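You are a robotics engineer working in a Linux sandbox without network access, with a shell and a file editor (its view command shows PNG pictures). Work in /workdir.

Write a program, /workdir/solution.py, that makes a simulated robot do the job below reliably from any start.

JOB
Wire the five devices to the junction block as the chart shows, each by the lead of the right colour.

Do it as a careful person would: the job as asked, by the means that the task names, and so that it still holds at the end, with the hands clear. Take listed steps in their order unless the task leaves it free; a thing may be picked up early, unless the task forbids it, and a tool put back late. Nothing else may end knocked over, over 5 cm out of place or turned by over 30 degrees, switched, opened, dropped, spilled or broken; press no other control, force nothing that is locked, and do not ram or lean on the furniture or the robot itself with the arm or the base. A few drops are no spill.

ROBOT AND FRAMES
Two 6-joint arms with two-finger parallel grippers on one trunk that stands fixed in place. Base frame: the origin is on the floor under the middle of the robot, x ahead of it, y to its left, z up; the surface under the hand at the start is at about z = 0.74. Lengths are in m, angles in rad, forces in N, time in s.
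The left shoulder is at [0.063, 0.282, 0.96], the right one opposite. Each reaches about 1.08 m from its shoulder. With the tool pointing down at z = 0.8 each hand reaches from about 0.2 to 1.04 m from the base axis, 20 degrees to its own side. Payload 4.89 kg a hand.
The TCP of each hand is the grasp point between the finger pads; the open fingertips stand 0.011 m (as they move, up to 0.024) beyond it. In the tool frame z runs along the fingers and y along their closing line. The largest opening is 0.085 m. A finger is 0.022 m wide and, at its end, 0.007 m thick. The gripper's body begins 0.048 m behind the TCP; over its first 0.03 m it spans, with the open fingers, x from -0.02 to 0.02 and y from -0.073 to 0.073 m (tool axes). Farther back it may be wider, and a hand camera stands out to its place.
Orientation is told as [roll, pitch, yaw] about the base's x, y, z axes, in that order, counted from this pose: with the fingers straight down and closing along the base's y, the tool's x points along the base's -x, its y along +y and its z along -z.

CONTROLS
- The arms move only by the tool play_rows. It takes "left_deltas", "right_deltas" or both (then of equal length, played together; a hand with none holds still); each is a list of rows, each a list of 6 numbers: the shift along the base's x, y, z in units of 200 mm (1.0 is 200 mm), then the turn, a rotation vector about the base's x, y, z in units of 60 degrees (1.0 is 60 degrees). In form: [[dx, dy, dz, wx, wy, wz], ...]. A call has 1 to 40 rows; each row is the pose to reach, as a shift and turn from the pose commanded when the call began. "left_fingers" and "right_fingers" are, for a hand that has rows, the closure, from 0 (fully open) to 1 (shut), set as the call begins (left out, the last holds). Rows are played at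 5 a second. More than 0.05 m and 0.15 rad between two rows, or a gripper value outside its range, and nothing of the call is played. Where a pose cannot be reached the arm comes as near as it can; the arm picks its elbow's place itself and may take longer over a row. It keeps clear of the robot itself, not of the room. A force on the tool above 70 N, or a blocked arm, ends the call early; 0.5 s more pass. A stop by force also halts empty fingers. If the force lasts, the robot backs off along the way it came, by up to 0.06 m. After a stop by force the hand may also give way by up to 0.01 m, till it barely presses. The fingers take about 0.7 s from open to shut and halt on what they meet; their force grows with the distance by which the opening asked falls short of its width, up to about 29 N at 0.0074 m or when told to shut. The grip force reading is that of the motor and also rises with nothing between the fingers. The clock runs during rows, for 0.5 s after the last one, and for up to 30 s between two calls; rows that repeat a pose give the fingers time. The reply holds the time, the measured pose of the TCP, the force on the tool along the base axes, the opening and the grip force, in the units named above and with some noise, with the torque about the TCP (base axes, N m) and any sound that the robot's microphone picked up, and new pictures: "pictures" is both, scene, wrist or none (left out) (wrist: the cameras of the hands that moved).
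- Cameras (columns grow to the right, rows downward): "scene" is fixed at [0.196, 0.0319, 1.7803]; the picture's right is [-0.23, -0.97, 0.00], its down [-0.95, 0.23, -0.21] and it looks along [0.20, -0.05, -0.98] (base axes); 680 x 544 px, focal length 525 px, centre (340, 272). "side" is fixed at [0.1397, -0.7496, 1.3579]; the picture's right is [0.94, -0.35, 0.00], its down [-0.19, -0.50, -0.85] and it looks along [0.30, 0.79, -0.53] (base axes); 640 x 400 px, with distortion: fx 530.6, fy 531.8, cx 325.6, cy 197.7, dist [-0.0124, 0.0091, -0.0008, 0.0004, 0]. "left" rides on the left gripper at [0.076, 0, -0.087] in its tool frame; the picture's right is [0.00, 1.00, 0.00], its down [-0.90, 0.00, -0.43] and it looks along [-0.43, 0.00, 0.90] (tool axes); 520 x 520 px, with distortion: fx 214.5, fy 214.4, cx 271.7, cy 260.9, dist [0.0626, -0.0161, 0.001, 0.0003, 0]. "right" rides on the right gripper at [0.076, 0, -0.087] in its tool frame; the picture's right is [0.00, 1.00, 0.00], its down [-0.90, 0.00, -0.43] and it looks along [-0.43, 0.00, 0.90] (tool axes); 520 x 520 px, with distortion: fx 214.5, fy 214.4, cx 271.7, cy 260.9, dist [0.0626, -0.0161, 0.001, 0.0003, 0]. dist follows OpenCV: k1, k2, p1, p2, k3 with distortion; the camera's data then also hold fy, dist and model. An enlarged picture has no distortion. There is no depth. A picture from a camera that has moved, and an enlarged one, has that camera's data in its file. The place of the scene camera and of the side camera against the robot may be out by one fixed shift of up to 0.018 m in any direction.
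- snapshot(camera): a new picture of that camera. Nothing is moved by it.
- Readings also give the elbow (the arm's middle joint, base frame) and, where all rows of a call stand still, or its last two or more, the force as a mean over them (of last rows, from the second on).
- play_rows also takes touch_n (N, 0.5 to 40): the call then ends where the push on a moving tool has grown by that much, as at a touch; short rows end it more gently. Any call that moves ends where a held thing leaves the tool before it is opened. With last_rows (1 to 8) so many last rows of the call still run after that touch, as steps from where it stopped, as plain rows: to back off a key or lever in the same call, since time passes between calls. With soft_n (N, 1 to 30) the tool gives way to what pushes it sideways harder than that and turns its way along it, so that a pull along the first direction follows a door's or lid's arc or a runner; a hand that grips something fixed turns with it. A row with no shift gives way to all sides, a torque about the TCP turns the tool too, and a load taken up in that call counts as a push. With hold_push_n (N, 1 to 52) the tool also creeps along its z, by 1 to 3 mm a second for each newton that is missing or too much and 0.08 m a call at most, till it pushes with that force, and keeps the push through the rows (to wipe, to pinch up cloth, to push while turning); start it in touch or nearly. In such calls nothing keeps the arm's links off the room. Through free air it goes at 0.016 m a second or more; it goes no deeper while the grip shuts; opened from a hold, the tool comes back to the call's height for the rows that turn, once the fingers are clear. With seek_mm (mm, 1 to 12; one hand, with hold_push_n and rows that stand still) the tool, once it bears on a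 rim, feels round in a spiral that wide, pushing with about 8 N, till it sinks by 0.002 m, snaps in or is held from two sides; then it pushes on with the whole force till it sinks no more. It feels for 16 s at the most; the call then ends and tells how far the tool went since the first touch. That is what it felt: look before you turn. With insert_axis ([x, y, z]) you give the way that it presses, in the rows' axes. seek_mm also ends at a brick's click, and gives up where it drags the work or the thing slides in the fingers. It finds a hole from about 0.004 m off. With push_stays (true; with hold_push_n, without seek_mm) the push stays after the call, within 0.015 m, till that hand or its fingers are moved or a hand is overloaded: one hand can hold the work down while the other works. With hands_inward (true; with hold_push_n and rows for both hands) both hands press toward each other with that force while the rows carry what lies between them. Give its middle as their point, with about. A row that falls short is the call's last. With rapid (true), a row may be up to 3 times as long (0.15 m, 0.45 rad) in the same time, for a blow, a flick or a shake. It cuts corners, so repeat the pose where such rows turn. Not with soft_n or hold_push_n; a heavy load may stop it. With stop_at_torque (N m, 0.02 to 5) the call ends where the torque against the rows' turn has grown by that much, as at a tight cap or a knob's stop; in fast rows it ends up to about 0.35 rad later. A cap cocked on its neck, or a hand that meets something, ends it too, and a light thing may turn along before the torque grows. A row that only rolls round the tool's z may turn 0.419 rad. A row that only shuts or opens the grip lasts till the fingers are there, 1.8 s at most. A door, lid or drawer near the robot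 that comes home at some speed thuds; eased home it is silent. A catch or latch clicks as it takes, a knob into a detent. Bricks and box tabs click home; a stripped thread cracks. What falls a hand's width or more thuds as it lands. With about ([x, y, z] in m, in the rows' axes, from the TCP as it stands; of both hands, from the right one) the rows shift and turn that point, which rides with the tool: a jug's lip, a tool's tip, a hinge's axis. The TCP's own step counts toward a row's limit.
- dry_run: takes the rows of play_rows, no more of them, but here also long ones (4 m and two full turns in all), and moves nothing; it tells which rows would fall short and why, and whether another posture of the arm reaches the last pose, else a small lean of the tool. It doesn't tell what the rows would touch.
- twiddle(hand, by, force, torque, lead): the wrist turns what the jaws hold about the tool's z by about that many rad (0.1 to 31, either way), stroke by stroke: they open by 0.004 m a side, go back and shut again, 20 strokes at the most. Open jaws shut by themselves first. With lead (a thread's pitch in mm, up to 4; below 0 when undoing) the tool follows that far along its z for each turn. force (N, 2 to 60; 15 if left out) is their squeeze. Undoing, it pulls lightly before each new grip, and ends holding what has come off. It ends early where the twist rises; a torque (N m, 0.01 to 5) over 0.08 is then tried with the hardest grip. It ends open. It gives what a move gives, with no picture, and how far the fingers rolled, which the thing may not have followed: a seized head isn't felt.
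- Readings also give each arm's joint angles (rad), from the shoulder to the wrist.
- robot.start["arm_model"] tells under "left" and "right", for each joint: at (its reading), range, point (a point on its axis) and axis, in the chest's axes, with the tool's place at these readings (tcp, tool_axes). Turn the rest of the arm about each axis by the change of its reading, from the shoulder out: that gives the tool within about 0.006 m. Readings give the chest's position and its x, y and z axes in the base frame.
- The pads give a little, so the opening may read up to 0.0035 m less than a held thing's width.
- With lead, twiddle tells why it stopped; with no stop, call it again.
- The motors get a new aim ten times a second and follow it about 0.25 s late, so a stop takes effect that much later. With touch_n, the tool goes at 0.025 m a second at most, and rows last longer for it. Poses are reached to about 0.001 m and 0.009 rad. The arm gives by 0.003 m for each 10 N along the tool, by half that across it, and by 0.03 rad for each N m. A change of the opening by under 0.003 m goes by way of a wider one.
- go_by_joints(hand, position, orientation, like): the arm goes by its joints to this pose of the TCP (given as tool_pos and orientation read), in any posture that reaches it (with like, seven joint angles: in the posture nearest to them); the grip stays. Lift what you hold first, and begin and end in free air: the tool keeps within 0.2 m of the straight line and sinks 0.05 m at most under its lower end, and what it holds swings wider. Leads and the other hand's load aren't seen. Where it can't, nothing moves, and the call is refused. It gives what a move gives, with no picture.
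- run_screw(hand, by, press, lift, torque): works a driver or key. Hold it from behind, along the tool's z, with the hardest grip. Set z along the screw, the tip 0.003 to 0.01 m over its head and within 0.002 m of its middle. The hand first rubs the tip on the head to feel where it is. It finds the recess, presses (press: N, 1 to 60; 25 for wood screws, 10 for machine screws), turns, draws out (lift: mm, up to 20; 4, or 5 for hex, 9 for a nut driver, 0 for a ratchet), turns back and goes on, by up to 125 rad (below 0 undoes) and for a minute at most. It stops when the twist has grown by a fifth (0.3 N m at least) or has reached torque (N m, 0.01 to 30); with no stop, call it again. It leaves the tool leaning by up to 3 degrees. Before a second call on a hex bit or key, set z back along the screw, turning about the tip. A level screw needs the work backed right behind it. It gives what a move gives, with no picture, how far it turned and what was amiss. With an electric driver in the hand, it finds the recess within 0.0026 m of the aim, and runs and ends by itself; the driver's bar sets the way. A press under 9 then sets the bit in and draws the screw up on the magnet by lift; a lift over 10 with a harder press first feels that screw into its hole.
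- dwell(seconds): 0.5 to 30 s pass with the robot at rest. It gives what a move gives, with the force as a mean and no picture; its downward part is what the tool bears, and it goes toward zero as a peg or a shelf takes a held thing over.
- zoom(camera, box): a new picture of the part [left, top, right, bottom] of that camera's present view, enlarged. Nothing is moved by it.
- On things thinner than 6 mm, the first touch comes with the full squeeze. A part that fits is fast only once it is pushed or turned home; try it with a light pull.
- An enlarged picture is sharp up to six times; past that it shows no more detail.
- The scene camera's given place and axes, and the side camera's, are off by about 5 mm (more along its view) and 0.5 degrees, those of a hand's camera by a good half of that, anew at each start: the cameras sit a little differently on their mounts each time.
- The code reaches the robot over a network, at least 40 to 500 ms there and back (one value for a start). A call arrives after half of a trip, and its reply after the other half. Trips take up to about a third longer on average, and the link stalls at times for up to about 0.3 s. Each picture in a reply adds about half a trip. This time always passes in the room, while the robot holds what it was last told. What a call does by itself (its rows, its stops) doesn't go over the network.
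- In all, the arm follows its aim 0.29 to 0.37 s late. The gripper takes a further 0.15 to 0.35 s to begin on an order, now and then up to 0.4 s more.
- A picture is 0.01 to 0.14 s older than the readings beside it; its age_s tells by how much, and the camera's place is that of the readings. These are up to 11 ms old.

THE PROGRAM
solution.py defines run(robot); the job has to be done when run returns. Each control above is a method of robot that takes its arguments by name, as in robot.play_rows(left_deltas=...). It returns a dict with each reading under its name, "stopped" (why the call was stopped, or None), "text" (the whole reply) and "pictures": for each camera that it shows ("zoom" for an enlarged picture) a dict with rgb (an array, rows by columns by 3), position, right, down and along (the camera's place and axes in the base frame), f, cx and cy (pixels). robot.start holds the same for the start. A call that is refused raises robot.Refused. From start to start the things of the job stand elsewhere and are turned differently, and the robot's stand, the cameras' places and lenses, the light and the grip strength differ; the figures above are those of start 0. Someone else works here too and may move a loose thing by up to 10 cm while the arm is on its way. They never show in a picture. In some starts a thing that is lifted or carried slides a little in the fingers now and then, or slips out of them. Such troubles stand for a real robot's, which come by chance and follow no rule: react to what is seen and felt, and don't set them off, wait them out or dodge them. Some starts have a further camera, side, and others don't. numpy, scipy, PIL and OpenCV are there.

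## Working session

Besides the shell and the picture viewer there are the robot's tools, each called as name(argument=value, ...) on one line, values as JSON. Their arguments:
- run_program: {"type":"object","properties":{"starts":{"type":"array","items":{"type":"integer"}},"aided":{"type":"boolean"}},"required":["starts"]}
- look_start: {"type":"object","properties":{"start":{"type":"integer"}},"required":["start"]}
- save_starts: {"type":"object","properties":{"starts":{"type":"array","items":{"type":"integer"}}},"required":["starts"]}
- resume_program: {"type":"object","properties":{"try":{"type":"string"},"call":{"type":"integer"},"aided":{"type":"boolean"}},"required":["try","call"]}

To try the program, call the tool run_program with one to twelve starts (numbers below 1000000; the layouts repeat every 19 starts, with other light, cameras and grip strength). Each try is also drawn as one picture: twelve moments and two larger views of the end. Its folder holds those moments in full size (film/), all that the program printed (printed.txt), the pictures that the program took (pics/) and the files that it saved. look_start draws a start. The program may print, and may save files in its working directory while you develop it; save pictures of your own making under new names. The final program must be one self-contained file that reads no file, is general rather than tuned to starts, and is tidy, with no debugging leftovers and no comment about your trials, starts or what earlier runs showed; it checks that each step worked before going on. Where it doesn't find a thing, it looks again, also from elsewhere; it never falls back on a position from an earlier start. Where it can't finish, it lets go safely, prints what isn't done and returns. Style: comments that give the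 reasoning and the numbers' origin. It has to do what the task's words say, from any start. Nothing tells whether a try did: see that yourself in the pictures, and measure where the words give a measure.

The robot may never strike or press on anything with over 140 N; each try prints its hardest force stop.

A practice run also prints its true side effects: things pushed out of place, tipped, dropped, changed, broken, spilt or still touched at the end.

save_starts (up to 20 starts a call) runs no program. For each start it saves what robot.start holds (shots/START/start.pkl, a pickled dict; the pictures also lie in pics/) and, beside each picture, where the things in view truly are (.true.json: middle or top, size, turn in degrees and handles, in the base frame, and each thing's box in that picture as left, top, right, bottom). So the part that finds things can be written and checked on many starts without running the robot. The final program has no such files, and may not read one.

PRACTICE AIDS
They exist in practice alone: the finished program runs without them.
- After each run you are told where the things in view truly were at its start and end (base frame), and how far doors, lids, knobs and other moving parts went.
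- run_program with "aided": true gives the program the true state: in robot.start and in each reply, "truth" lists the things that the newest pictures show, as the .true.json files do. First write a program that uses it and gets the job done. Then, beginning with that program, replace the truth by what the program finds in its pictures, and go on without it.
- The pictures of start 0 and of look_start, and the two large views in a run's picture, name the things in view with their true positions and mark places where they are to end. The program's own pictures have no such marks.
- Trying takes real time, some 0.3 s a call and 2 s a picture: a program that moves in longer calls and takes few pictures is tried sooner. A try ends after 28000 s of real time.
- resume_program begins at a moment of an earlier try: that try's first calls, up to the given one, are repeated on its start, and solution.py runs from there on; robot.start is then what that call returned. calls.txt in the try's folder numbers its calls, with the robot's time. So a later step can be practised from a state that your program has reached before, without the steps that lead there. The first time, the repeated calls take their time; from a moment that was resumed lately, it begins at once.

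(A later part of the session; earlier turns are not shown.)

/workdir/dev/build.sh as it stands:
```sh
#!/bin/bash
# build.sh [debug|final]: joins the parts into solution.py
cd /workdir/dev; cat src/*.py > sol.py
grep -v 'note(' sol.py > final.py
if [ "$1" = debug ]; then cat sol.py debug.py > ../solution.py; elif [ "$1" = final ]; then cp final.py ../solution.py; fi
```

run_program(starts=[88,89,90,91,92,93,94,95,96,97,98,99], aided=false)

```text
start 88: the program ran to its end; ended at 1926 s after 805 calls; force stops 0; side effects: ey red lead a on the floor; ey red lead b on the floor; picture: runs/021_start88/film.png
truly, at the start (base frame, m): yellow lead middle [0.558, 0.266, 0.743]; yellow plug middle [0.501, 0.131, 0.747], turned 113.0 degrees; yellow plug middle [0.543, 0.12, 0.747], turned 27.0 degrees; blue lead middle [0.37, -0.167, 0.743]; blue plug middle [0.383, -0.024, 0.747], turned 8.0 degrees; blue plug middle [0.426, -0.032, 0.747], turned 83.0 degrees; red lead middle [0.309, 0.257, 0.744]; red plug middle [0.291, 0.112, 0.747], turned 5.0 degrees; red plug middle [0.333, 0.113, 0.747], turned 5.0 degrees; green lead middle [0.338, 0.295, 0.745]; green plug middle [0.414, 0.17, 0.747], turned 37.0 degrees; green plug middle [0.444, 0.197, 0.747], turned 43.0 degrees; white lead middle [0.375, -0.232, 0.745]; white plug middle [0.445, -0.104, 0.747], turned 152.0 degrees; white plug middle [0.467, -0.122, 0.747], turned 142.0 degrees; wiring chart middle [0.828, 0.097, 0.873], turned -91.0 degrees
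truly, at the end (base frame, m): yellow lead middle [0.472, 0.215, 0.756]; yellow plug middle [0.595, 0.073, 0.78], turned 166.0 degrees; yellow plug middle [0.595, 0.36, 0.78], turned -93.0 degrees; blue lead middle [0.474, 0.122, 0.758]; blue plug middle [0.595, 0.27, 0.78], turned -89.0 degrees; blue plug middle [0.595, -0.027, 0.78], turned -125.0 degrees; red lead middle [0.314, -0.046, 0.003]; red plug middle [0.223, -0.157, 0.007], turned 148.0 degrees; red plug middle [0.27, -0.19, 0.007], turned 89.0 degrees; green lead middle [0.466, -0.081, 0.755]; green plug middle [0.595, -0.21, 0.78], turned -91.0 degrees; green plug middle [0.595, 0.039, 0.78], turned 91.0 degrees; white lead middle [0.466, -0.184, 0.757]; white plug middle [0.595, -0.06, 0.78], turned 88.0 degrees; white plug middle [0.595, -0.31, 0.78], turned 89.0 degrees
Not done: the red lead has 0 of its 2 plugs in

start 89: the program ran to its end; ended at 847 s after 320 calls; force stops 0; side effects: none; picture: runs/021_start89/film.png
truly, at the start (base frame, m): yellow lead middle [0.565, 0.049, 0.743]; yellow plug middle [0.517, -0.089, 0.747], turned 116.0 degrees; yellow plug middle [0.56, -0.097, 0.747], turned 30.0 degrees; blue lead middle [0.397, -0.275, 0.743]; blue plug middle [0.376, -0.131, 0.747], turned 21.0 degrees; blue plug middle [0.421, -0.132, 0.747], turned 51.0 degrees; red lead middle [0.266, 0.122, 0.736]; red plug middle [0.308, -0.018, 0.747], turned -152.0 degrees; red plug middle [0.347, 0.002, 0.747], turned -153.0 degrees; green lead middle [0.414, 0.192, 0.743]; green plug middle [0.407, 0.046, 0.747], turned 126.0 degrees; green plug middle [0.451, 0.051, 0.747], turned 53.0 degrees; white lead middle [0.516, -0.356, 0.743]; white plug middle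 [0.533, -0.211, 0.747], turned 125.0 degrees; white plug middle [0.575, -0.222, 0.747], turned 17.0 degrees; wiring chart middle [0.82, -0.206, 0.873], turned -95.0 degrees
truly, at the end (base frame, m): yellow lead middle [0.472, 0.117, 0.756]; yellow plug middle [0.595, -0.027, 0.78], turned -102.0 degrees; yellow plug middle [0.595, 0.26, 0.78], turned -91.0 degrees; blue lead middle [0.474, 0.021, 0.759]; blue plug middle [0.595, 0.17, 0.78], turned -89.0 degrees; blue plug middle [0.595, -0.126, 0.78], turned -62.0 degrees; red lead middle [0.471, -0.054, 0.754]; red plug middle [0.595, -0.192, 0.78], turned -92.0 degrees; red plug middle [0.595, 0.08, 0.78], turned -90.0 degrees; green lead middle [0.467, -0.196, 0.757]; green plug middle [0.595, -0.31, 0.78], turned 94.0 degrees; green plug middle [0.594, -0.06, 0.78], turned 82.0 degrees; white lead middle [0.48, -0.263, 0.76]; white plug middle [0.594, -0.16, 0.78], turned -84.0 degrees; white plug middle [0.595, -0.409, 0.78], turned 88.0 degrees
All five devices are wired as the chart shows.

start 90: the program ran to its end; ended at 983 s after 321 calls; force stops 0; side effects: none; picture: runs/021_start90/film.png
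truly, at the start (base frame, m): yellow lead middle [0.43, 0.168, 0.743]; yellow plug middle [0.424, 0.02, 0.747], turned 153.0 degrees; yellow plug middle [0.463, 0.039, 0.747], turned 63.0 degrees; blue lead middle [0.402, -0.205, 0.743]; blue plug middle [0.33, -0.079, 0.747], turned 43.0 degrees; blue plug middle [0.371, -0.063, 0.747], turned 73.0 degrees; red lead middle [0.38, 0.165, 0.746]; red plug middle [0.326, 0.033, 0.747], turned 100.0 degrees; red plug middle [0.368, 0.02, 0.747], turned 118.0 degrees; green lead middle [0.309, 0.295, 0.743]; green plug middle [0.363, 0.159, 0.747], turned 167.0 degrees; green plug middle [0.401, 0.182, 0.747], turned 116.0 degrees; white lead middle [0.523, -0.207, 0.743]; white plug middle [0.465, -0.084, 0.747], turned -170.0 degrees; white plug middle [0.501, -0.06, 0.747], turned 55.0 degrees; wiring chart middle [0.767, -0.09, 0.873], turned -87.0 degrees
truly, at the end (base frame, m): yellow lead middle [0.425, 0.233, 0.755]; yellow plug middle [0.545, 0.073, 0.779], turned -134.0 degrees; yellow plug middle [0.545, 0.36, 0.78], turned 94.0 degrees; blue lead middle [0.425, 0.122, 0.757]; blue plug middle [0.545, 0.27, 0.78], turned -89.0 degrees; blue plug middle [0.545, -0.026, 0.78], turned 88.0 degrees; red lead middle [0.417, 0.038, 0.758]; red plug middle [0.545, -0.092, 0.78], turned -64.0 degrees; red plug middle [0.545, 0.18, 0.78], turned 120.0 degrees; green lead middle [0.416, -0.088, 0.757]; green plug middle [0.545, -0.21, 0.78], turned -85.0 degrees; green plug middle [0.545, 0.039, 0.78], turned -83.0 degrees; white lead middle [0.42, -0.158, 0.758]; white plug middle [0.544, -0.06, 0.78], turned -95.0 degrees; white plug middle [0.544, -0.309, 0.78], turned 81.0 degrees
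All five devices are wired as the chart shows.

start 91: the program ran to its end; ended at 898 s after 300 calls; force stops 0; side effects: none; picture: runs/021_start91/film.png
truly, at the start (base frame, m): yellow lead middle [0.504, 0.173, 0.743]; yellow plug middle [0.45, 0.04, 0.747], turned 121.0 degrees; yellow plug middle [0.492, 0.026, 0.747], turned 6.0 degrees; blue lead middle [0.346, -0.319, 0.743]; blue plug middle [0.326, -0.175, 0.747], turned 21.0 degrees; blue plug middle [0.37, -0.175, 0.747], turned 51.0 degrees; red lead middle [0.242, 0.33, 0.743]; red plug middle [0.266, 0.186, 0.747], turned -172.0 degrees; red plug middle [0.307, 0.199, 0.747], turned -174.0 degrees; green lead middle [0.327, 0.224, 0.743]; green plug middle [0.342, 0.076, 0.747], turned 151.0 degrees; green plug middle [0.378, 0.101, 0.747], turned 80.0 degrees; white lead middle [0.407, -0.195, 0.743]; white plug middle [0.381, -0.05, 0.747], turned 155.0 degrees; white plug middle [0.425, -0.053, 0.747], turned 13.0 degrees; wiring chart middle [0.79, -0.004, 0.873], turned -92.0 degrees
truly, at the end (base frame, m): yellow lead middle [0.421, 0.215, 0.759]; yellow plug middle [0.545, 0.073, 0.78], turned -92.0 degrees; yellow plug middle [0.545, 0.36, 0.78], turned 91.0 degrees; blue lead middle [0.423, 0.119, 0.761]; blue plug middle [0.545, 0.27, 0.78], turned -88.0 degrees; blue plug middle [0.545, -0.026, 0.78], turned 75.0 degrees; red lead middle [0.419, 0.036, 0.756]; red plug middle [0.545, -0.092, 0.78], turned -97.0 degrees; red plug middle [0.545, 0.18, 0.78], turned 95.0 degrees; green lead middle [0.42, -0.069, 0.758]; green plug middle [0.545, -0.21, 0.78], turned 155.0 degrees; green plug middle [0.545, 0.039, 0.78], turned 91.0 degrees; white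 lead middle [0.416, -0.189, 0.757]; white plug middle [0.545, -0.06, 0.78], turned 98.0 degrees; white plug middle [0.545, -0.31, 0.78], turned -81.0 degrees
All five devices are wired as the chart shows.

start 92: the program ran to its end; ended at 867 s after 308 calls; force stops 0; side effects: none; picture: runs/021_start92/film.png
truly, at the start (base frame, m): yellow lead middle [0.484, 0.28, 0.743]; yellow plug middle [0.528, 0.148, 0.748], turned -36.0 degrees; yellow plug middle [0.545, 0.144, 0.747], turned 43.0 degrees; blue lead middle [0.451, -0.169, 0.743]; blue plug middle [0.367, -0.05, 0.747], turned 48.0 degrees; blue plug middle [0.407, -0.03, 0.747], turned 78.0 degrees; red lead middle [0.37, 0.27, 0.743]; red plug middle [0.313, 0.135, 0.747], turned 62.0 degrees; red plug middle [0.355, 0.124, 0.747], turned 89.0 degrees; green lead middle [0.477, 0.201, 0.745]; green plug middle [0.441, 0.058, 0.747], turned 166.0 degrees; green plug middle [0.486, 0.058, 0.747], turned 159.0 degrees; white lead middle [0.544, -0.308, 0.744]; white plug middle [0.466, -0.184, 0.748], turned -115.0 degrees; white plug middle [0.508, -0.167, 0.747], turned 73.0 degrees; wiring chart middle [0.848, -0.077, 0.873], turned -86.0 degrees
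truly, at the end (base frame, m): yellow lead middle [0.472, 0.215, 0.756]; yellow plug middle [0.595, 0.073, 0.78], turned 84.0 degrees; yellow plug middle [0.595, 0.36, 0.78], turned 98.0 degrees; blue lead middle [0.474, 0.122, 0.757]; blue plug middle [0.595, 0.27, 0.78], turned -84.0 degrees; blue plug middle [0.595, -0.026, 0.78], turned -107.0 degrees; red lead middle [0.469, 0.044, 0.757]; red plug middle [0.595, -0.092, 0.78], turned -92.0 degrees; red plug middle [0.595, 0.18, 0.78], turned -93.0 degrees; green lead middle [0.467, -0.082, 0.754]; green plug middle [0.595, -0.21, 0.78], turned -93.0 degrees; green plug middle [0.595, 0.039, 0.78], turned -94.0 degrees; white lead middle [0.466, -0.185, 0.757]; white plug middle [0.595, -0.06, 0.78], turned -89.0 degrees; white plug middle [0.595, -0.31, 0.78], turned -68.0 degrees
All five devices are wired as the chart shows.

start 93: the program ran to its end; ended at 1044 s after 393 calls; force stops 0; side effects: none; picture: runs/021_start93/film.png
truly, at the start (base frame, m): yellow lead middle [0.531, 0.29, 0.743]; yellow plug middle [0.48, 0.159, 0.747], turned 109.0 degrees; yellow plug middle [0.521, 0.141, 0.747], turned 7.0 degrees; blue lead middle [0.443, -0.215, 0.743]; blue plug middle [0.44, -0.104, 0.747], turned 55.0 degrees; blue plug middle [0.477, -0.079, 0.747], turned 77.0 degrees; red lead middle [0.382, 0.105, 0.743]; red plug middle [0.274, 0.006, 0.747], turned 94.0 degrees; red plug middle [0.308, -0.021, 0.747], turned 116.0 degrees; green lead middle [0.414, 0.14, 0.745]; green plug middle [0.362, 0.003, 0.747], turned -179.0 degrees; green plug middle [0.406, -0.005, 0.747], turned 163.0 degrees; white lead middle [0.504, -0.391, 0.743]; white plug middle [0.451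, -0.256, 0.747], turned 170.0 degrees; white plug middle [0.494, -0.246, 0.747], turned 49.0 degrees; wiring chart middle [0.774, -0.095, 0.873], turned -85.0 degrees
truly, at the end (base frame, m): yellow lead middle [0.423, 0.159, 0.756]; yellow plug middle [0.545, 0.023, 0.78], turned 95.0 degrees; yellow plug middle [0.545, 0.31, 0.78], turned 90.0 degrees; blue lead middle [0.431, 0.086, 0.757]; blue plug middle [0.545, 0.22, 0.78], turned -89.0 degrees; blue plug middle [0.545, -0.076, 0.78], turned -93.0 degrees; red lead middle [0.419, -0.006, 0.758]; red plug middle [0.545, -0.142, 0.78], turned -83.0 degrees; red plug middle [0.545, 0.13, 0.78], turned -95.0 degrees; green lead middle [0.416, -0.134, 0.757]; green plug middle [0.545, -0.26, 0.78], turned -133.0 degrees; green plug middle [0.545, -0.011, 0.78], turned -91.0 degrees; white lead middle [0.416, -0.234, 0.756]; white plug middle [0.545, -0.11, 0.78], turned -86.0 degrees; white plug middle [0.545, -0.36, 0.78], turned -81.0 degrees
All five devices are wired as the chart shows.

start 94: the program ran to its end; ended at 917 s after 318 calls; force stops 0; side effects: none; picture: runs/021_start94/film.png
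truly, at the start (base frame, m): yellow lead middle [0.428, 0.247, 0.743]; yellow plug middle [0.47, 0.107, 0.747], turned 147.0 degrees; yellow plug middle [0.509, 0.126, 0.747], turned 69.0 degrees; blue lead middle [0.412, -0.146, 0.743]; blue plug middle [0.447, -0.049, 0.747], turned 41.0 degrees; blue plug middle [0.489, -0.034, 0.747], turned 62.0 degrees; red lead middle [0.333, 0.217, 0.745]; red plug middle [0.255, 0.091, 0.747], turned 152.0 degrees; red plug middle [0.327, 0.069, 0.747], turned 180.0 degrees; green lead middle [0.307, 0.065, 0.743]; green plug middle [0.268, -0.076, 0.747], turned 129.0 degrees; green plug middle [0.312, -0.08, 0.747], turned 45.0 degrees; white lead middle [0.453, -0.327, 0.743]; white plug middle [0.405, -0.189, 0.747], turned 168.0 degrees; white plug middle [0.447, -0.181, 0.747], turned 44.0 degrees; wiring chart middle [0.806, -0.049, 0.873], turned -89.0 degrees
truly, at the end (base frame, m): yellow lead middle [0.422, 0.165, 0.755]; yellow plug middle [0.545, 0.023, 0.78], turned 92.0 degrees; yellow plug middle [0.545, 0.31, 0.78], turned -95.0 degrees; blue lead middle [0.444, 0.066, 0.77]; blue plug middle [0.545, -0.077, 0.78], turned -82.0 degrees; blue plug middle [0.544, 0.22, 0.779], turned 97.0 degrees; red lead middle [0.425, 0.009, 0.754]; red plug middle [0.545, -0.142, 0.78], turned -114.0 degrees; red plug middle [0.544, 0.13, 0.779], turned -95.0 degrees; green lead middle [0.416, -0.133, 0.756]; green plug middle [0.544, -0.26, 0.779], turned -169.0 degrees; green plug middle [0.545, -0.01, 0.78], turned -93.0 degrees; white lead middle [0.416, -0.236, 0.756]; white plug middle [0.545, -0.109, 0.78], turned 29.0 degrees; white plug middle [0.545, -0.36, 0.78], turned -79.0 degrees
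All five devices are wired as the chart shows.

start 95: the program ran to its end; ended at 1142 s after 590 calls; force stops 0; side effects: none; picture: runs/021_start95/film.png
truly, at the start (base frame, m): yellow lead middle [0.569, 0.233, 0.743]; yellow plug middle [0.511, 0.107, 0.747], turned 101.0 degrees; yellow plug middle [0.549, 0.085, 0.747], turned 1.0 degrees; blue lead middle [0.504, -0.249, 0.745]; blue plug middle [0.489, -0.105, 0.747], turned -8.0 degrees; blue plug middle [0.536, -0.112, 0.747], turned -126.0 degrees; red lead middle [0.332, 0.068, 0.743]; red plug middle [0.297, -0.074, 0.747], turned 99.0 degrees; red plug middle [0.341, -0.078, 0.747], turned 136.0 degrees; green lead middle [0.425, 0.148, 0.743]; green plug middle [0.332, 0.036, 0.747], turned -66.0 degrees; green plug middle [0.369, 0.014, 0.747], turned 23.0 degrees; white lead middle [0.431, -0.213, 0.743]; white plug middle [0.392, -0.071, 0.747], turned 172.0 degrees; white plug middle [0.422, -0.072, 0.747], turned 76.0 degrees
truly, at the end (base frame, m): yellow lead middle [0.472, 0.159, 0.756]; yellow plug middle [0.595, 0.023, 0.78], turned 92.0 degrees; yellow plug middle [0.595, 0.31, 0.78], turned 104.0 degrees; blue lead middle [0.475, 0.071, 0.759]; blue plug middle [0.595, -0.076, 0.78], turned -93.0 degrees; blue plug middle [0.595, 0.22, 0.78], turned 93.0 degrees; red lead middle [0.228, -0.163, 0.031]; red plug middle [0.21, -0.029, 0.053], turned 7.0 degrees; red plug middle [0.173, -0.025, 0.053], turned 18.0 degrees; green lead middle [0.465, -0.133, 0.758]; green plug middle [0.595, -0.26, 0.78], turned 93.0 degrees; green plug middle [0.595, -0.01, 0.78], turned 84.0 degrees; white lead middle [0.466, -0.232, 0.754]; white plug middle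 [0.595, -0.109, 0.78], turned -76.0 degrees; white plug middle [0.594, -0.36, 0.778], turned 4.0 degrees
Not done: the red lead has 0 of its 2 plugs in

start 96: the program ran to its end; ended at 1064 s after 367 calls; force stops 0; side effects: none; picture: runs/021_start96/film.png
truly, at the start (base frame, m): yellow lead middle [0.513, 0.248, 0.743]; yellow plug middle [0.49, 0.103, 0.747], turned 127.0 degrees; yellow plug middle [0.534, 0.103, 0.747], turned 41.0 degrees; blue lead middle [0.383, -0.292, 0.745]; blue plug middle [0.313, -0.157, 0.748], turned -56.0 degrees; blue plug middle [0.373, -0.151, 0.748], turned -114.0 degrees; red lead middle [0.281, 0.188, 0.743]; red plug middle [0.247, 0.042, 0.747], turned 68.0 degrees; red plug middle [0.298, 0.047, 0.747], turned 35.0 degrees; green lead middle [0.359, 0.265, 0.745]; green plug middle [0.343, 0.119, 0.747], turned -171.0 degrees; green plug middle [0.389, 0.131, 0.748], turned -10.0 degrees; white lead middle [0.387, -0.205, 0.743]; white plug middle [0.46, -0.078, 0.747], turned 96.0 degrees; white plug middle [0.494, -0.107, 0.747], turned 19.0 degrees; wiring chart middle [0.785, -0.106, 0.873], turned -92.0 degrees
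truly, at the end (base frame, m): yellow lead middle [0.422, 0.215, 0.756]; yellow plug middle [0.545, 0.073, 0.78], turned 53.0 degrees; yellow plug middle [0.545, 0.36, 0.78], turned 93.0 degrees; blue lead middle [0.423, 0.118, 0.756]; blue plug middle [0.544, 0.27, 0.779], turned -75.0 degrees; blue plug middle [0.545, -0.026, 0.78], turned -92.0 degrees; red lead middle [0.419, 0.045, 0.758]; red plug middle [0.545, -0.093, 0.78], turned -85.0 degrees; red plug middle [0.545, 0.18, 0.78], turned -92.0 degrees; green lead middle [0.417, -0.082, 0.758]; green plug middle [0.545, 0.039, 0.78], turned 22.0 degrees; green plug middle [0.545, -0.21, 0.78], turned 84.0 degrees; white lead middle [0.417, -0.181, 0.755]; white plug middle [0.544, -0.059, 0.779], turned 19.0 degrees; white plug middle [0.545, -0.31, 0.78], turned 86.0 degrees
All five devices are wired as the chart shows.

start 97: the program ran to its end; ended at 747 s after 283 calls; force stops 0; side effects: none; picture: runs/021_start97/film.png
truly, at the start (base frame, m): yellow lead middle [0.406, 0.22, 0.743]; yellow plug middle [0.459, 0.084, 0.747], turned 157.0 degrees; yellow plug middle [0.497, 0.105, 0.747], turned 71.0 degrees; blue lead middle [0.367, -0.343, 0.743]; blue plug middle [0.347, -0.198, 0.747], turned 21.0 degrees; blue plug middle [0.392, -0.199, 0.747], turned 51.0 degrees; red lead middle [0.248, 0.237, 0.744]; red plug middle [0.238, 0.091, 0.747], turned 179.0 degrees; red plug middle [0.279, 0.095, 0.747], turned -175.0 degrees; green lead middle [0.294, 0.235, 0.743]; green plug middle [0.323, 0.088, 0.747], turned 103.0 degrees; green plug middle [0.362, 0.11, 0.747], turned 41.0 degrees; white lead middle [0.484, -0.19, 0.743]; white plug middle [0.47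, -0.045, 0.747], turned 137.0 degrees; white plug middle [0.514, -0.047, 0.747], turned 29.0 degrees; wiring chart middle [0.786, -0.007, 0.873], turned -87.0 degrees
truly, at the end (base frame, m): yellow lead middle [0.422, 0.216, 0.757]; yellow plug middle [0.545, 0.073, 0.78], turned 166.0 degrees; yellow plug middle [0.545, 0.36, 0.78], turned -90.0 degrees; blue lead middle [0.424, 0.118, 0.759]; blue plug middle [0.545, 0.27, 0.78], turned -87.0 degrees; blue plug middle [0.545, -0.026, 0.78], turned 90.0 degrees; red lead middle [0.421, 0.046, 0.754]; red plug middle [0.545, -0.092, 0.78], turned -97.0 degrees; red plug middle [0.545, 0.18, 0.78], turned -97.0 degrees; green lead middle [0.416, -0.082, 0.758]; green plug middle [0.545, -0.209, 0.78], turned -91.0 degrees; green plug middle [0.545, 0.039, 0.78], turned 97.0 degrees; white lead middle [0.416, -0.18, 0.758]; white plug middle [0.545, -0.06, 0.78], turned -89.0 degrees; white plug middle [0.545, -0.31, 0.78], turned 89.0 degrees
All five devices are wired as the chart shows.

start 98: the program ran to its end; ended at 906 s after 317 calls; force stops 0; side effects: none; picture: runs/021_start98/film.png
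truly, at the start (base frame, m): yellow lead middle [0.435, 0.133, 0.743]; yellow plug middle [0.433, -0.013, 0.747], turned 130.0 degrees; yellow plug middle [0.477, -0.007, 0.747], turned 54.0 degrees; blue lead middle [0.341, -0.169, 0.743]; blue plug middle [0.303, -0.029, 0.747], turned 29.0 degrees; blue plug middle [0.347, -0.024, 0.747], turned 59.0 degrees; red lead middle [0.296, 0.289, 0.744]; red plug middle [0.266, 0.138, 0.747], turned 79.0 degrees; red plug middle [0.312, 0.156, 0.748], turned -163.0 degrees; green lead middle [0.36, 0.223, 0.744]; green plug middle [0.367, 0.084, 0.747], turned 27.0 degrees; green plug middle [0.386, 0.078, 0.747], turned 6.0 degrees; white lead middle [0.488, -0.285, 0.743]; white plug middle [0.42, -0.156, 0.747], turned 159.0 degrees; white plug middle [0.461, -0.141, 0.747], turned 51.0 degrees; wiring chart middle [0.765, 0.039, 0.873], turned -93.0 degrees
truly, at the end (base frame, m): yellow lead middle [0.431, 0.19, 0.758]; yellow plug middle [0.545, 0.072, 0.78], turned -145.0 degrees; yellow plug middle [0.545, 0.36, 0.78], turned 95.0 degrees; blue lead middle [0.426, 0.131, 0.755]; blue plug middle [0.545, 0.27, 0.78], turned -82.0 degrees; blue plug middle [0.545, -0.026, 0.78], turned -84.0 degrees; red lead middle [0.418, 0.042, 0.757]; red plug middle [0.545, -0.092, 0.78], turned 94.0 degrees; red plug middle [0.545, 0.18, 0.781], turned -34.0 degrees; green lead middle [0.434, -0.095, 0.761]; green plug middle [0.544, -0.209, 0.78], turned -71.0 degrees; green plug middle [0.545, 0.039, 0.78], turned 90.0 degrees; white lead middle [0.433, -0.173, 0.758]; white plug middle [0.545, -0.06, 0.78], turned -20.0 degrees; white plug middle [0.545, -0.31, 0.78], turned 89.0 degrees
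All five devices are wired as the chart shows.

start 99: the program ran to its end; ended at 1167 s after 476 calls; force stops 0; side effects: none; picture: runs/021_start99/film.png
truly, at the start (base frame, m): yellow lead middle [0.443, 0.246, 0.743]; yellow plug middle [0.419, 0.102, 0.747], turned 126.0 degrees; yellow plug middle [0.463, 0.101, 0.747], turned 40.0 degrees; blue lead middle [0.244, -0.122, 0.742]; blue plug middle [0.299, 0.013, 0.747], turned -26.0 degrees; blue plug middle [0.336, -0.009, 0.747], turned -26.0 degrees; red lead middle [0.225, 0.315, 0.739]; red plug middle [0.264, 0.177, 0.747], turned -151.0 degrees; red plug middle [0.309, 0.192, 0.747], turned -156.0 degrees; green lead middle [0.353, 0.265, 0.743]; green plug middle [0.317, 0.123, 0.747], turned 73.0 degrees; green plug middle [0.36, 0.119, 0.747], turned 49.0 degrees; white lead middle [0.498, -0.299, 0.743]; white plug middle [0.431, -0.172, 0.747], turned -177.0 degrees; white plug middle [0.47, -0.154, 0.747], turned 42.0 degrees; wiring chart middle [0.77, -0.038, 0.873], turned -86.0 degrees
truly, at the end (base frame, m): yellow lead middle [0.42, 0.215, 0.758]; yellow plug middle [0.544, 0.073, 0.78], turned -90.0 degrees; yellow plug middle [0.545, 0.36, 0.78], turned 92.0 degrees; blue lead middle [0.424, 0.122, 0.755]; blue plug middle [0.544, 0.27, 0.779], turned 74.0 degrees; blue plug middle [0.545, -0.026, 0.78], turned -84.0 degrees; red lead middle [0.421, 0.038, 0.756]; red plug middle [0.545, -0.092, 0.78], turned 90.0 degrees; red plug middle [0.545, 0.18, 0.78], turned -92.0 degrees; green lead middle [0.416, -0.085, 0.757]; green plug middle [0.545, -0.21, 0.78], turned -93.0 degrees; green plug middle [0.545, 0.039, 0.78], turned 92.0 degrees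; white lead middle [0.416, -0.18, 0.756]; white plug middle [0.545, -0.06, 0.78], turned -61.0 degrees; white plug middle [0.545, -0.31, 0.78], turned 87.0 degrees
All five devices are wired as the chart shows.
```

View /workdir/runs/021_start88/film.png

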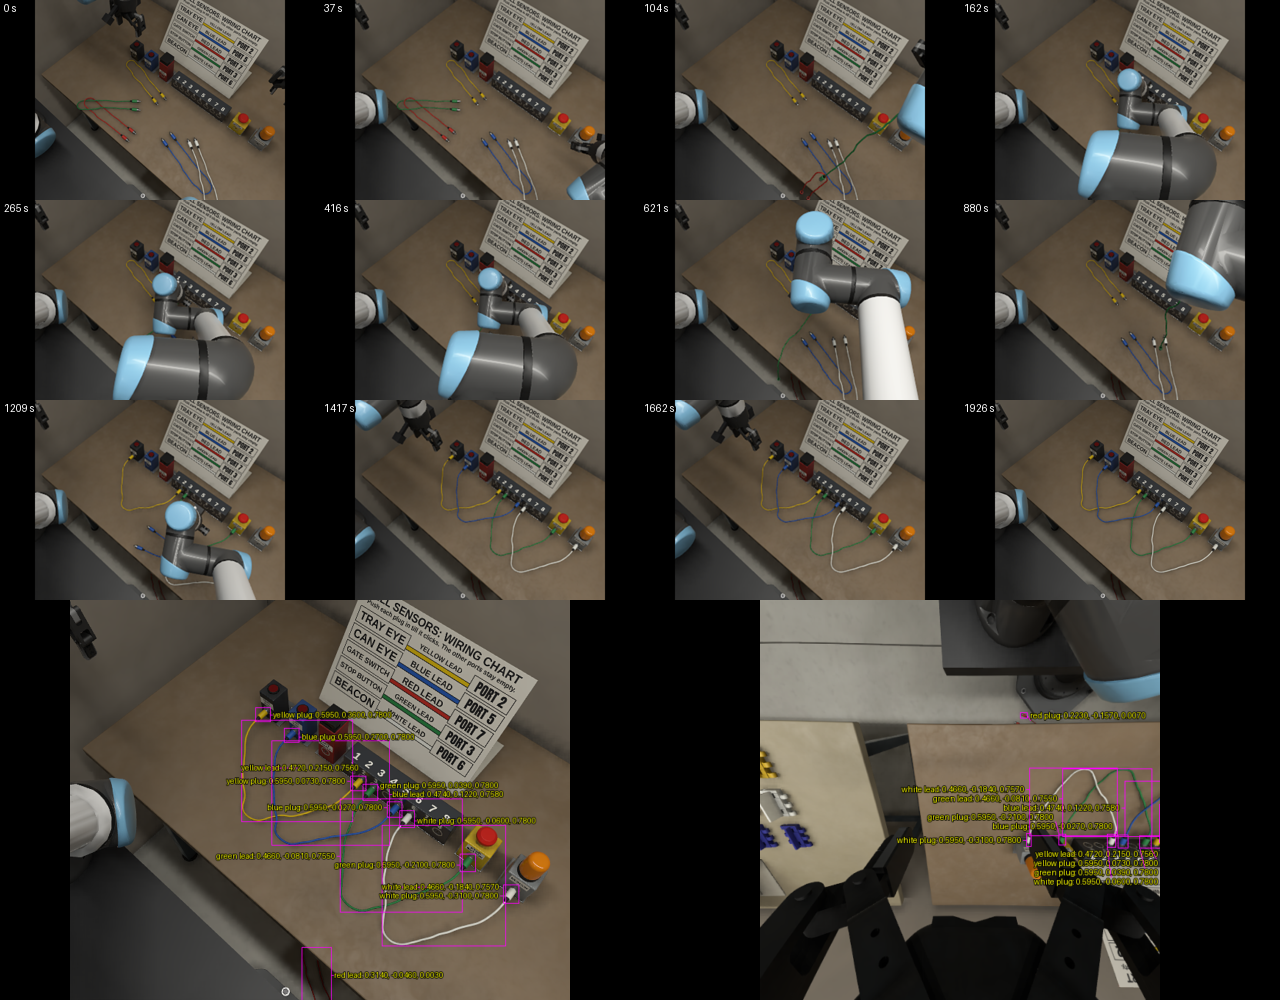

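View /workdir/runs/021_start95/film.png

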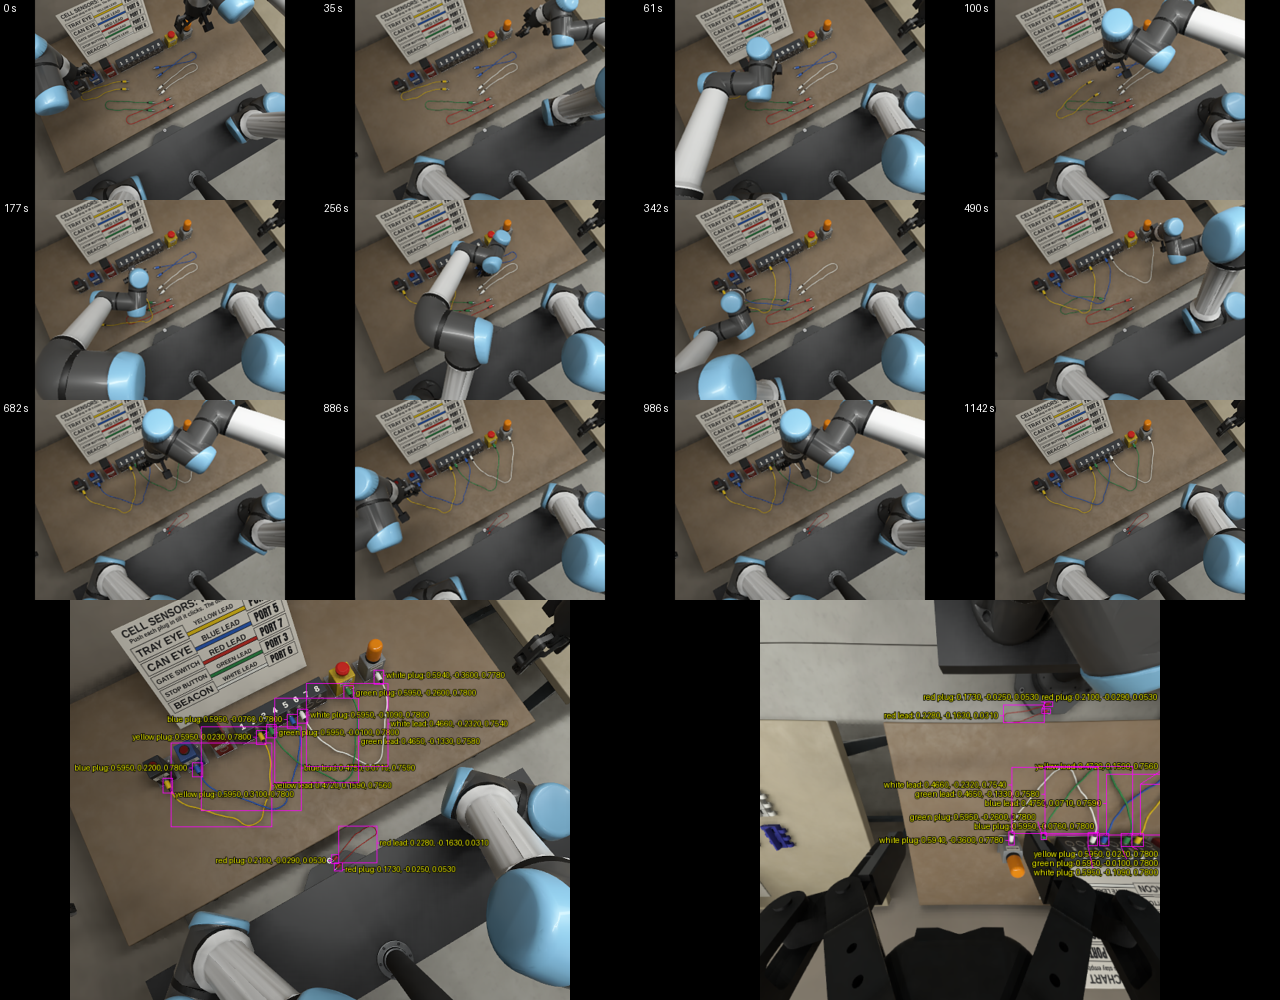

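```bash
cd /workdir/runs; ls 021_start88 021_start95; ls 021_start88/pics | head -50; ls 021_start88/pics | wc -l; sed -n 25,60p 021_start88/calls.txt | cut -c1-250; cat ../dev/rl.py ../dev/ov.py
```

```text
021_start88:
calls.txt
film
film.png
pics
printed.txt
solution.py

021_start95:
calls.txt
film
film.png
pics
printed.txt
solution.py
000_left.json
000_left.png
000_right.json
000_right.png
000_scene.json
000_scene.png
000_side.json
000_side.png
004_zoom.json
004_zoom.png
005_zoom.json
005_zoom.png
008_zoom.json
008_zoom.png
010_zoom.json
010_zoom.png
013_zoom.json
013_zoom.png
015_zoom.json
015_zoom.png
019_zoom.json
019_zoom.png
022_zoom.json
022_zoom.png
024_zoom.json
024_zoom.png
027_zoom.json
027_zoom.png
030_zoom.json
030_zoom.png
031_zoom.json
031_zoom.png
033_zoom.json
033_zoom.png
034_zoom.json
034_zoom.png
037_zoom.json
037_zoom.png
038_zoom.json
038_zoom.png
042_zoom.json
042_zoom.png
055_zoom.json
055_zoom.png
062_zoom.json
062_zoom.png
065_zoom.json
065_zoom.png
066_zoom.json
066_zoom.png
664
25 47.4 s play_rows
26 47.5 s zoom
27 47.7 s zoom
28 50.5 s play_rows
29 50.7 s zoom
30 50.9 s zoom
31 53.7 s dry_run
32 56.6 s play_rows
33 56.8 s zoom
34 59.2 s play_rows
35 60.3 s play_rows
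36 63.7 s play_rows
37 66.0 s play_rows
38 96.2 s play_rows
39 104.3 s play_rows
40 112.6 s play_rows
41 115.2 s play_rows
42 115.3 s zoom
43 117.8 s play_rows
44 123.9 s play_rows
45 126.6 s play_rows
46 128.2 s play_rows
47 130.2 s play_rows
48 130.3 s zoom
49 134.0 s play_rows
50 134.2 s zoom
51 134.4 s zoom
52 139.3 s play_rows
53 139.5 s zoom
54 139.7 s zoom
55 142.9 s play_rows
56 145.9 s play_rows
57 146.1 s zoom
58 146.3 s zoom
59 147.0 s dry_run
60 149.3 s play_rows
"""run log access"""
from geo import *
import sol,sys
sol.note=print
np.set_printoptions(precision=4,suppress=True,linewidth=200)
class Run:
    def __init__(s,name):
        s.dir=glob.glob(f'../runs/{name}')[0]
        d=pickle.load(open(s.dir+'/log.pkl','rb'));s.log=d['log'];s.mounts=d['mounts'];s.sockets=d['sockets']
        s.row=sol.Row(s.sockets,3) if s.sockets is not None else None
        fs=sorted(glob.glob(s.dir+'/pics/*zoom.png'),key=lambda f:int(f.split('/')[-1].split('_')[0]))
        z=[e for e in s.log if e[1]=='zoom']
        s.z=[dict(n=i+1,file=f,kw=e[2],r=e[3],size=e[2]['box'][2]-e[2]['box'][0]) for f,(i,e) in zip(fs,[(i,e) for i,e in enumerate(s.log) if e[1]=='zoom'])]
    def pic(s,z): return sol.Picture(load(z['file']),s.mounts.get(z['kw']['camera'],np.zeros(7)))
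    def overviews(s):
        o=[z for z in s.z[10:] if z['size']==280]
        return list(zip(o[::2],o[1::2]))
    def view(s,pair):
        m=s.row.point(-0.2,0,0)
        return sol.TableView([s.pic(z) for z in pair],s.row,m-[0.24,0.55,0],m+[0.24,0.55,0],0.001)
def plan(im): return np.ascontiguousarray(np.clip(im,0,255).astype(np.uint8).transpose(1,0,2)[::-1,::-1])
if __name__=='__main__':
    R=Run(sys.argv[1]);ims=[]
    ov=R.overviews();sel=[int(a) for a in sys.argv[2:]] or range(min(len(ov),15))
    for i in sel:
        pair=ov[i]
        m=R.row.point(-0.2,0,0)
        pts=sol.grid(m+[0.23,0.5,0.004],(0,-1,0),(-1,0,0),625,290,0.0016)
        im=np.zeros((290,625,3),np.uint8)
        for z in pair:
            p=R.pic(z);h=p.holds(pts,1);im[h]=np.clip(p.sample(pts)[h]*1.3,0,255)
        cv2.putText(im,f"{i} n={pair[0]['n']}",(4,280),0,0.55,(0,255,0),1);ims.append(im)
    mont(ims,3,'../v/a.png')
"""ov.py RUN:call ... : overviews at (or just before) those calls; RUN:lo-hi all between"""
from rl import *
ims=[]
for a in sys.argv[1:]:
    r,c=a.split(':');R=Run(r);ov=R.overviews()
    sel=[]
    for q in c.split(','):
        if '-' in q:
            lo,hi=map(int,q.split('-'));sel+=[p for p in ov if lo-2<=p[0]['n']<=hi]
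        else: sel.append([p for p in ov if p[0]['n']<=int(q)][-1])
    for pair in sel:
        m=R.row.point(-0.2,0,0)
        pts=sol.grid(m+[0.23,0.47,0.004],(0,-1,0),(-1,0,0),625,280,0.0015)
        im=np.zeros((280,625,3),np.uint8)
        for z in pair:
            p=R.pic(z);h=p.holds(pts,1);im[h]=np.clip(p.sample(pts)[h]*1.3,0,255)
        cv2.putText(im,f"{r[-2:]} n={pair[1]['n']}",(4,270),0,0.55,(0,255,0),1);ims.append(im)
mont(ims,3,'../v/a.png')
```

```bash
cd /workdir/dev; ./build.sh debug; cat ../runs/021_start88/pics/037_zoom.json; ls ../runs/021_start88/film ../runs/021_start95/film; cat geo.py | head -40
```

```text
{"position": [0.3548, -0.0102, 1.1585], "right": [-0.0025, 1.0, -0.0002], "down": [0.8551, 0.0023, 0.5184], "along": [0.5184, 0.0011, -0.8551], "f": 414.6, "cx": 502.2, "cy": 454.0, "age_s": 0.026}../runs/021_start88/film:
00_0s.png
01_37s.png
02_104s.png
03_162s.png
04_265s.png
05_416s.png
06_621s.png
07_880s.png
08_1209s.png
09_1417s.png
10_1662s.png
11_1926s.png

../runs/021_start95/film:
00_0s.png
01_35s.png
02_61s.png
03_100s.png
04_177s.png
05_256s.png
06_342s.png
07_490s.png
08_682s.png
09_886s.png
10_986s.png
11_1142s.png
import json, numpy as np, cv2, glob, pickle
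from PIL import Image
from mont import mont
def load(f):
    p=json.load(open(f.replace('.png','.json')))
    p={k:(np.array(v) if isinstance(v,list) else v) for k,v in p.items()}
    p['rgb']=np.array(Image.open(f).convert('RGB')); return p
def proj(p,X):
    X=np.asarray(X,float); d=X-p['position']
    x=d@p['right']/(d@p['along']); y=d@p['down']/(d@p['along'])
    if 'dist' in p and p['dist'] is not None:
        k1,k2,p1,p2,k3=p['dist']; r2=x*x+y*y; s=1+k1*r2+k2*r2**2+k3*r2**3
        x,y=x*s+2*p1*x*y+p2*(r2+2*x*x), y*s+p1*(r2+2*y*y)+2*p2*x*y
    return np.stack([p['f']*x+p['cx'],p.get('fy',p['f'])*y+p['cy']],-1)
def rect(p,O,U,V,w,h,res):
    u,v=np.meshgrid(np.arange(w)*res,np.arange(h)*res)
    X=np.array(O)+u[...,None]*np.array(U)+v[...,None]*np.array(V)
    q=proj(p,X).astype(np.float32)
    return cv2.remap(p['rgb'],q[...,0],q[...,1],cv2.INTER_CUBIC)
def ray(p,uv):
    K=np.array([[p['f'],0,p['cx']],[0,p.get('fy',p['f']),p['cy']],[0,0,1]])
    n=cv2.undistortPoints(np.array(uv,float).reshape(-1,1,2),K,p.get('dist'))[0,0]
    d=n[0]*p['right']+n[1]*p['down']+p['along']; return d/np.linalg.norm(d)
def tri(obs):
    A=np.zeros((3,3));b=np.zeros(3)
    for p,uv in obs:
        d=ray(p,uv);M=np.eye(3)-np.outer(d,d);A+=M;b+=M@p['position']
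    return np.linalg.solve(A,b)
```

run_program(starts=[88,95], aided=true)

```text
start 88: the program ran to its end; ended at 4355 s after 1374 calls; force stops 0; side effects: none; picture: runs/022_start88/film.png
truly, at the start (base frame, m): yellow lead middle [0.558, 0.266, 0.743]; yellow plug middle [0.501, 0.131, 0.747], turned 113.0 degrees; yellow plug middle [0.543, 0.12, 0.747], turned 27.0 degrees; blue lead middle [0.37, -0.167, 0.743]; blue plug middle [0.383, -0.024, 0.747], turned 8.0 degrees; blue plug middle [0.426, -0.032, 0.747], turned 83.0 degrees; red lead middle [0.309, 0.257, 0.744]; red plug middle [0.291, 0.112, 0.747], turned 5.0 degrees; red plug middle [0.333, 0.113, 0.747], turned 5.0 degrees; green lead middle [0.338, 0.295, 0.745]; green plug middle [0.414, 0.17, 0.747], turned 37.0 degrees; green plug middle [0.444, 0.197, 0.747], turned 43.0 degrees; white lead middle [0.375, -0.232, 0.745]; white plug middle [0.445, -0.104, 0.747], turned 152.0 degrees; white plug middle [0.467, -0.122, 0.747], turned 142.0 degrees; wiring chart middle [0.828, 0.097, 0.873], turned -91.0 degrees
truly, at the end (base frame, m): yellow lead middle [0.352, 0.086, 0.728]; yellow plug middle [0.595, 0.073, 0.781], turned -40.0 degrees; yellow plug middle [0.227, 0.101, 0.555], turned 117.0 degrees; blue lead middle [0.474, 0.114, 0.766]; blue plug middle [0.595, -0.026, 0.78], turned -104.0 degrees; blue plug middle [0.594, 0.269, 0.779], turned -99.0 degrees; red lead middle [0.47, 0.044, 0.759]; red plug middle [0.595, 0.18, 0.78], turned -85.0 degrees; red plug middle [0.595, -0.092, 0.78], turned -71.0 degrees; green lead middle [0.468, -0.08, 0.753]; green plug middle [0.595, -0.21, 0.78], turned -100.0 degrees; green plug middle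 [0.595, 0.04, 0.779], turned 97.0 degrees; white lead middle [0.469, -0.185, 0.754]; white plug middle [0.595, -0.059, 0.78], turned 95.0 degrees; white plug middle [0.595, -0.31, 0.78], turned -88.0 degrees
Not done: the yellow lead has 1 of its 2 plugs in

start 95: the program ran to its end; ended at 853 s after 308 calls; force stops 0; side effects: none; picture: runs/022_start95/film.png
truly, at the start (base frame, m): yellow lead middle [0.569, 0.233, 0.743]; yellow plug middle [0.511, 0.107, 0.747], turned 101.0 degrees; yellow plug middle [0.549, 0.085, 0.747], turned 1.0 degrees; blue lead middle [0.504, -0.249, 0.745]; blue plug middle [0.489, -0.105, 0.747], turned -8.0 degrees; blue plug middle [0.536, -0.112, 0.747], turned -126.0 degrees; red lead middle [0.332, 0.068, 0.743]; red plug middle [0.297, -0.074, 0.747], turned 99.0 degrees; red plug middle [0.341, -0.078, 0.747], turned 136.0 degrees; green lead middle [0.425, 0.148, 0.743]; green plug middle [0.332, 0.036, 0.747], turned -66.0 degrees; green plug middle [0.369, 0.014, 0.747], turned 23.0 degrees; white lead middle [0.431, -0.213, 0.743]; white plug middle [0.392, -0.071, 0.747], turned 172.0 degrees; white plug middle [0.422, -0.072, 0.747], turned 76.0 degrees
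truly, at the end (base frame, m): yellow lead middle [0.472, 0.159, 0.756]; yellow plug middle [0.595, 0.023, 0.78], turned 95.0 degrees; yellow plug middle [0.595, 0.31, 0.78], turned 105.0 degrees; blue lead middle [0.481, 0.076, 0.758]; blue plug middle [0.595, 0.22, 0.78], turned -89.0 degrees; blue plug middle [0.595, -0.076, 0.78], turned 100.0 degrees; red lead middle [0.469, -0.012, 0.761]; red plug middle [0.595, -0.142, 0.78], turned -93.0 degrees; red plug middle [0.595, 0.13, 0.78], turned 92.0 degrees; green lead middle [0.466, -0.136, 0.756]; green plug middle [0.595, -0.26, 0.779], turned -103.0 degrees; green plug middle [0.595, -0.011, 0.78], turned 93.0 degrees; white lead middle [0.467, -0.234, 0.756]; white plug middle [0.595, -0.109, 0.78], turned -82.0 degrees; white plug middle [0.595, -0.36, 0.78], turned 87.0 degrees
All five devices are wired as the chart shows.
```

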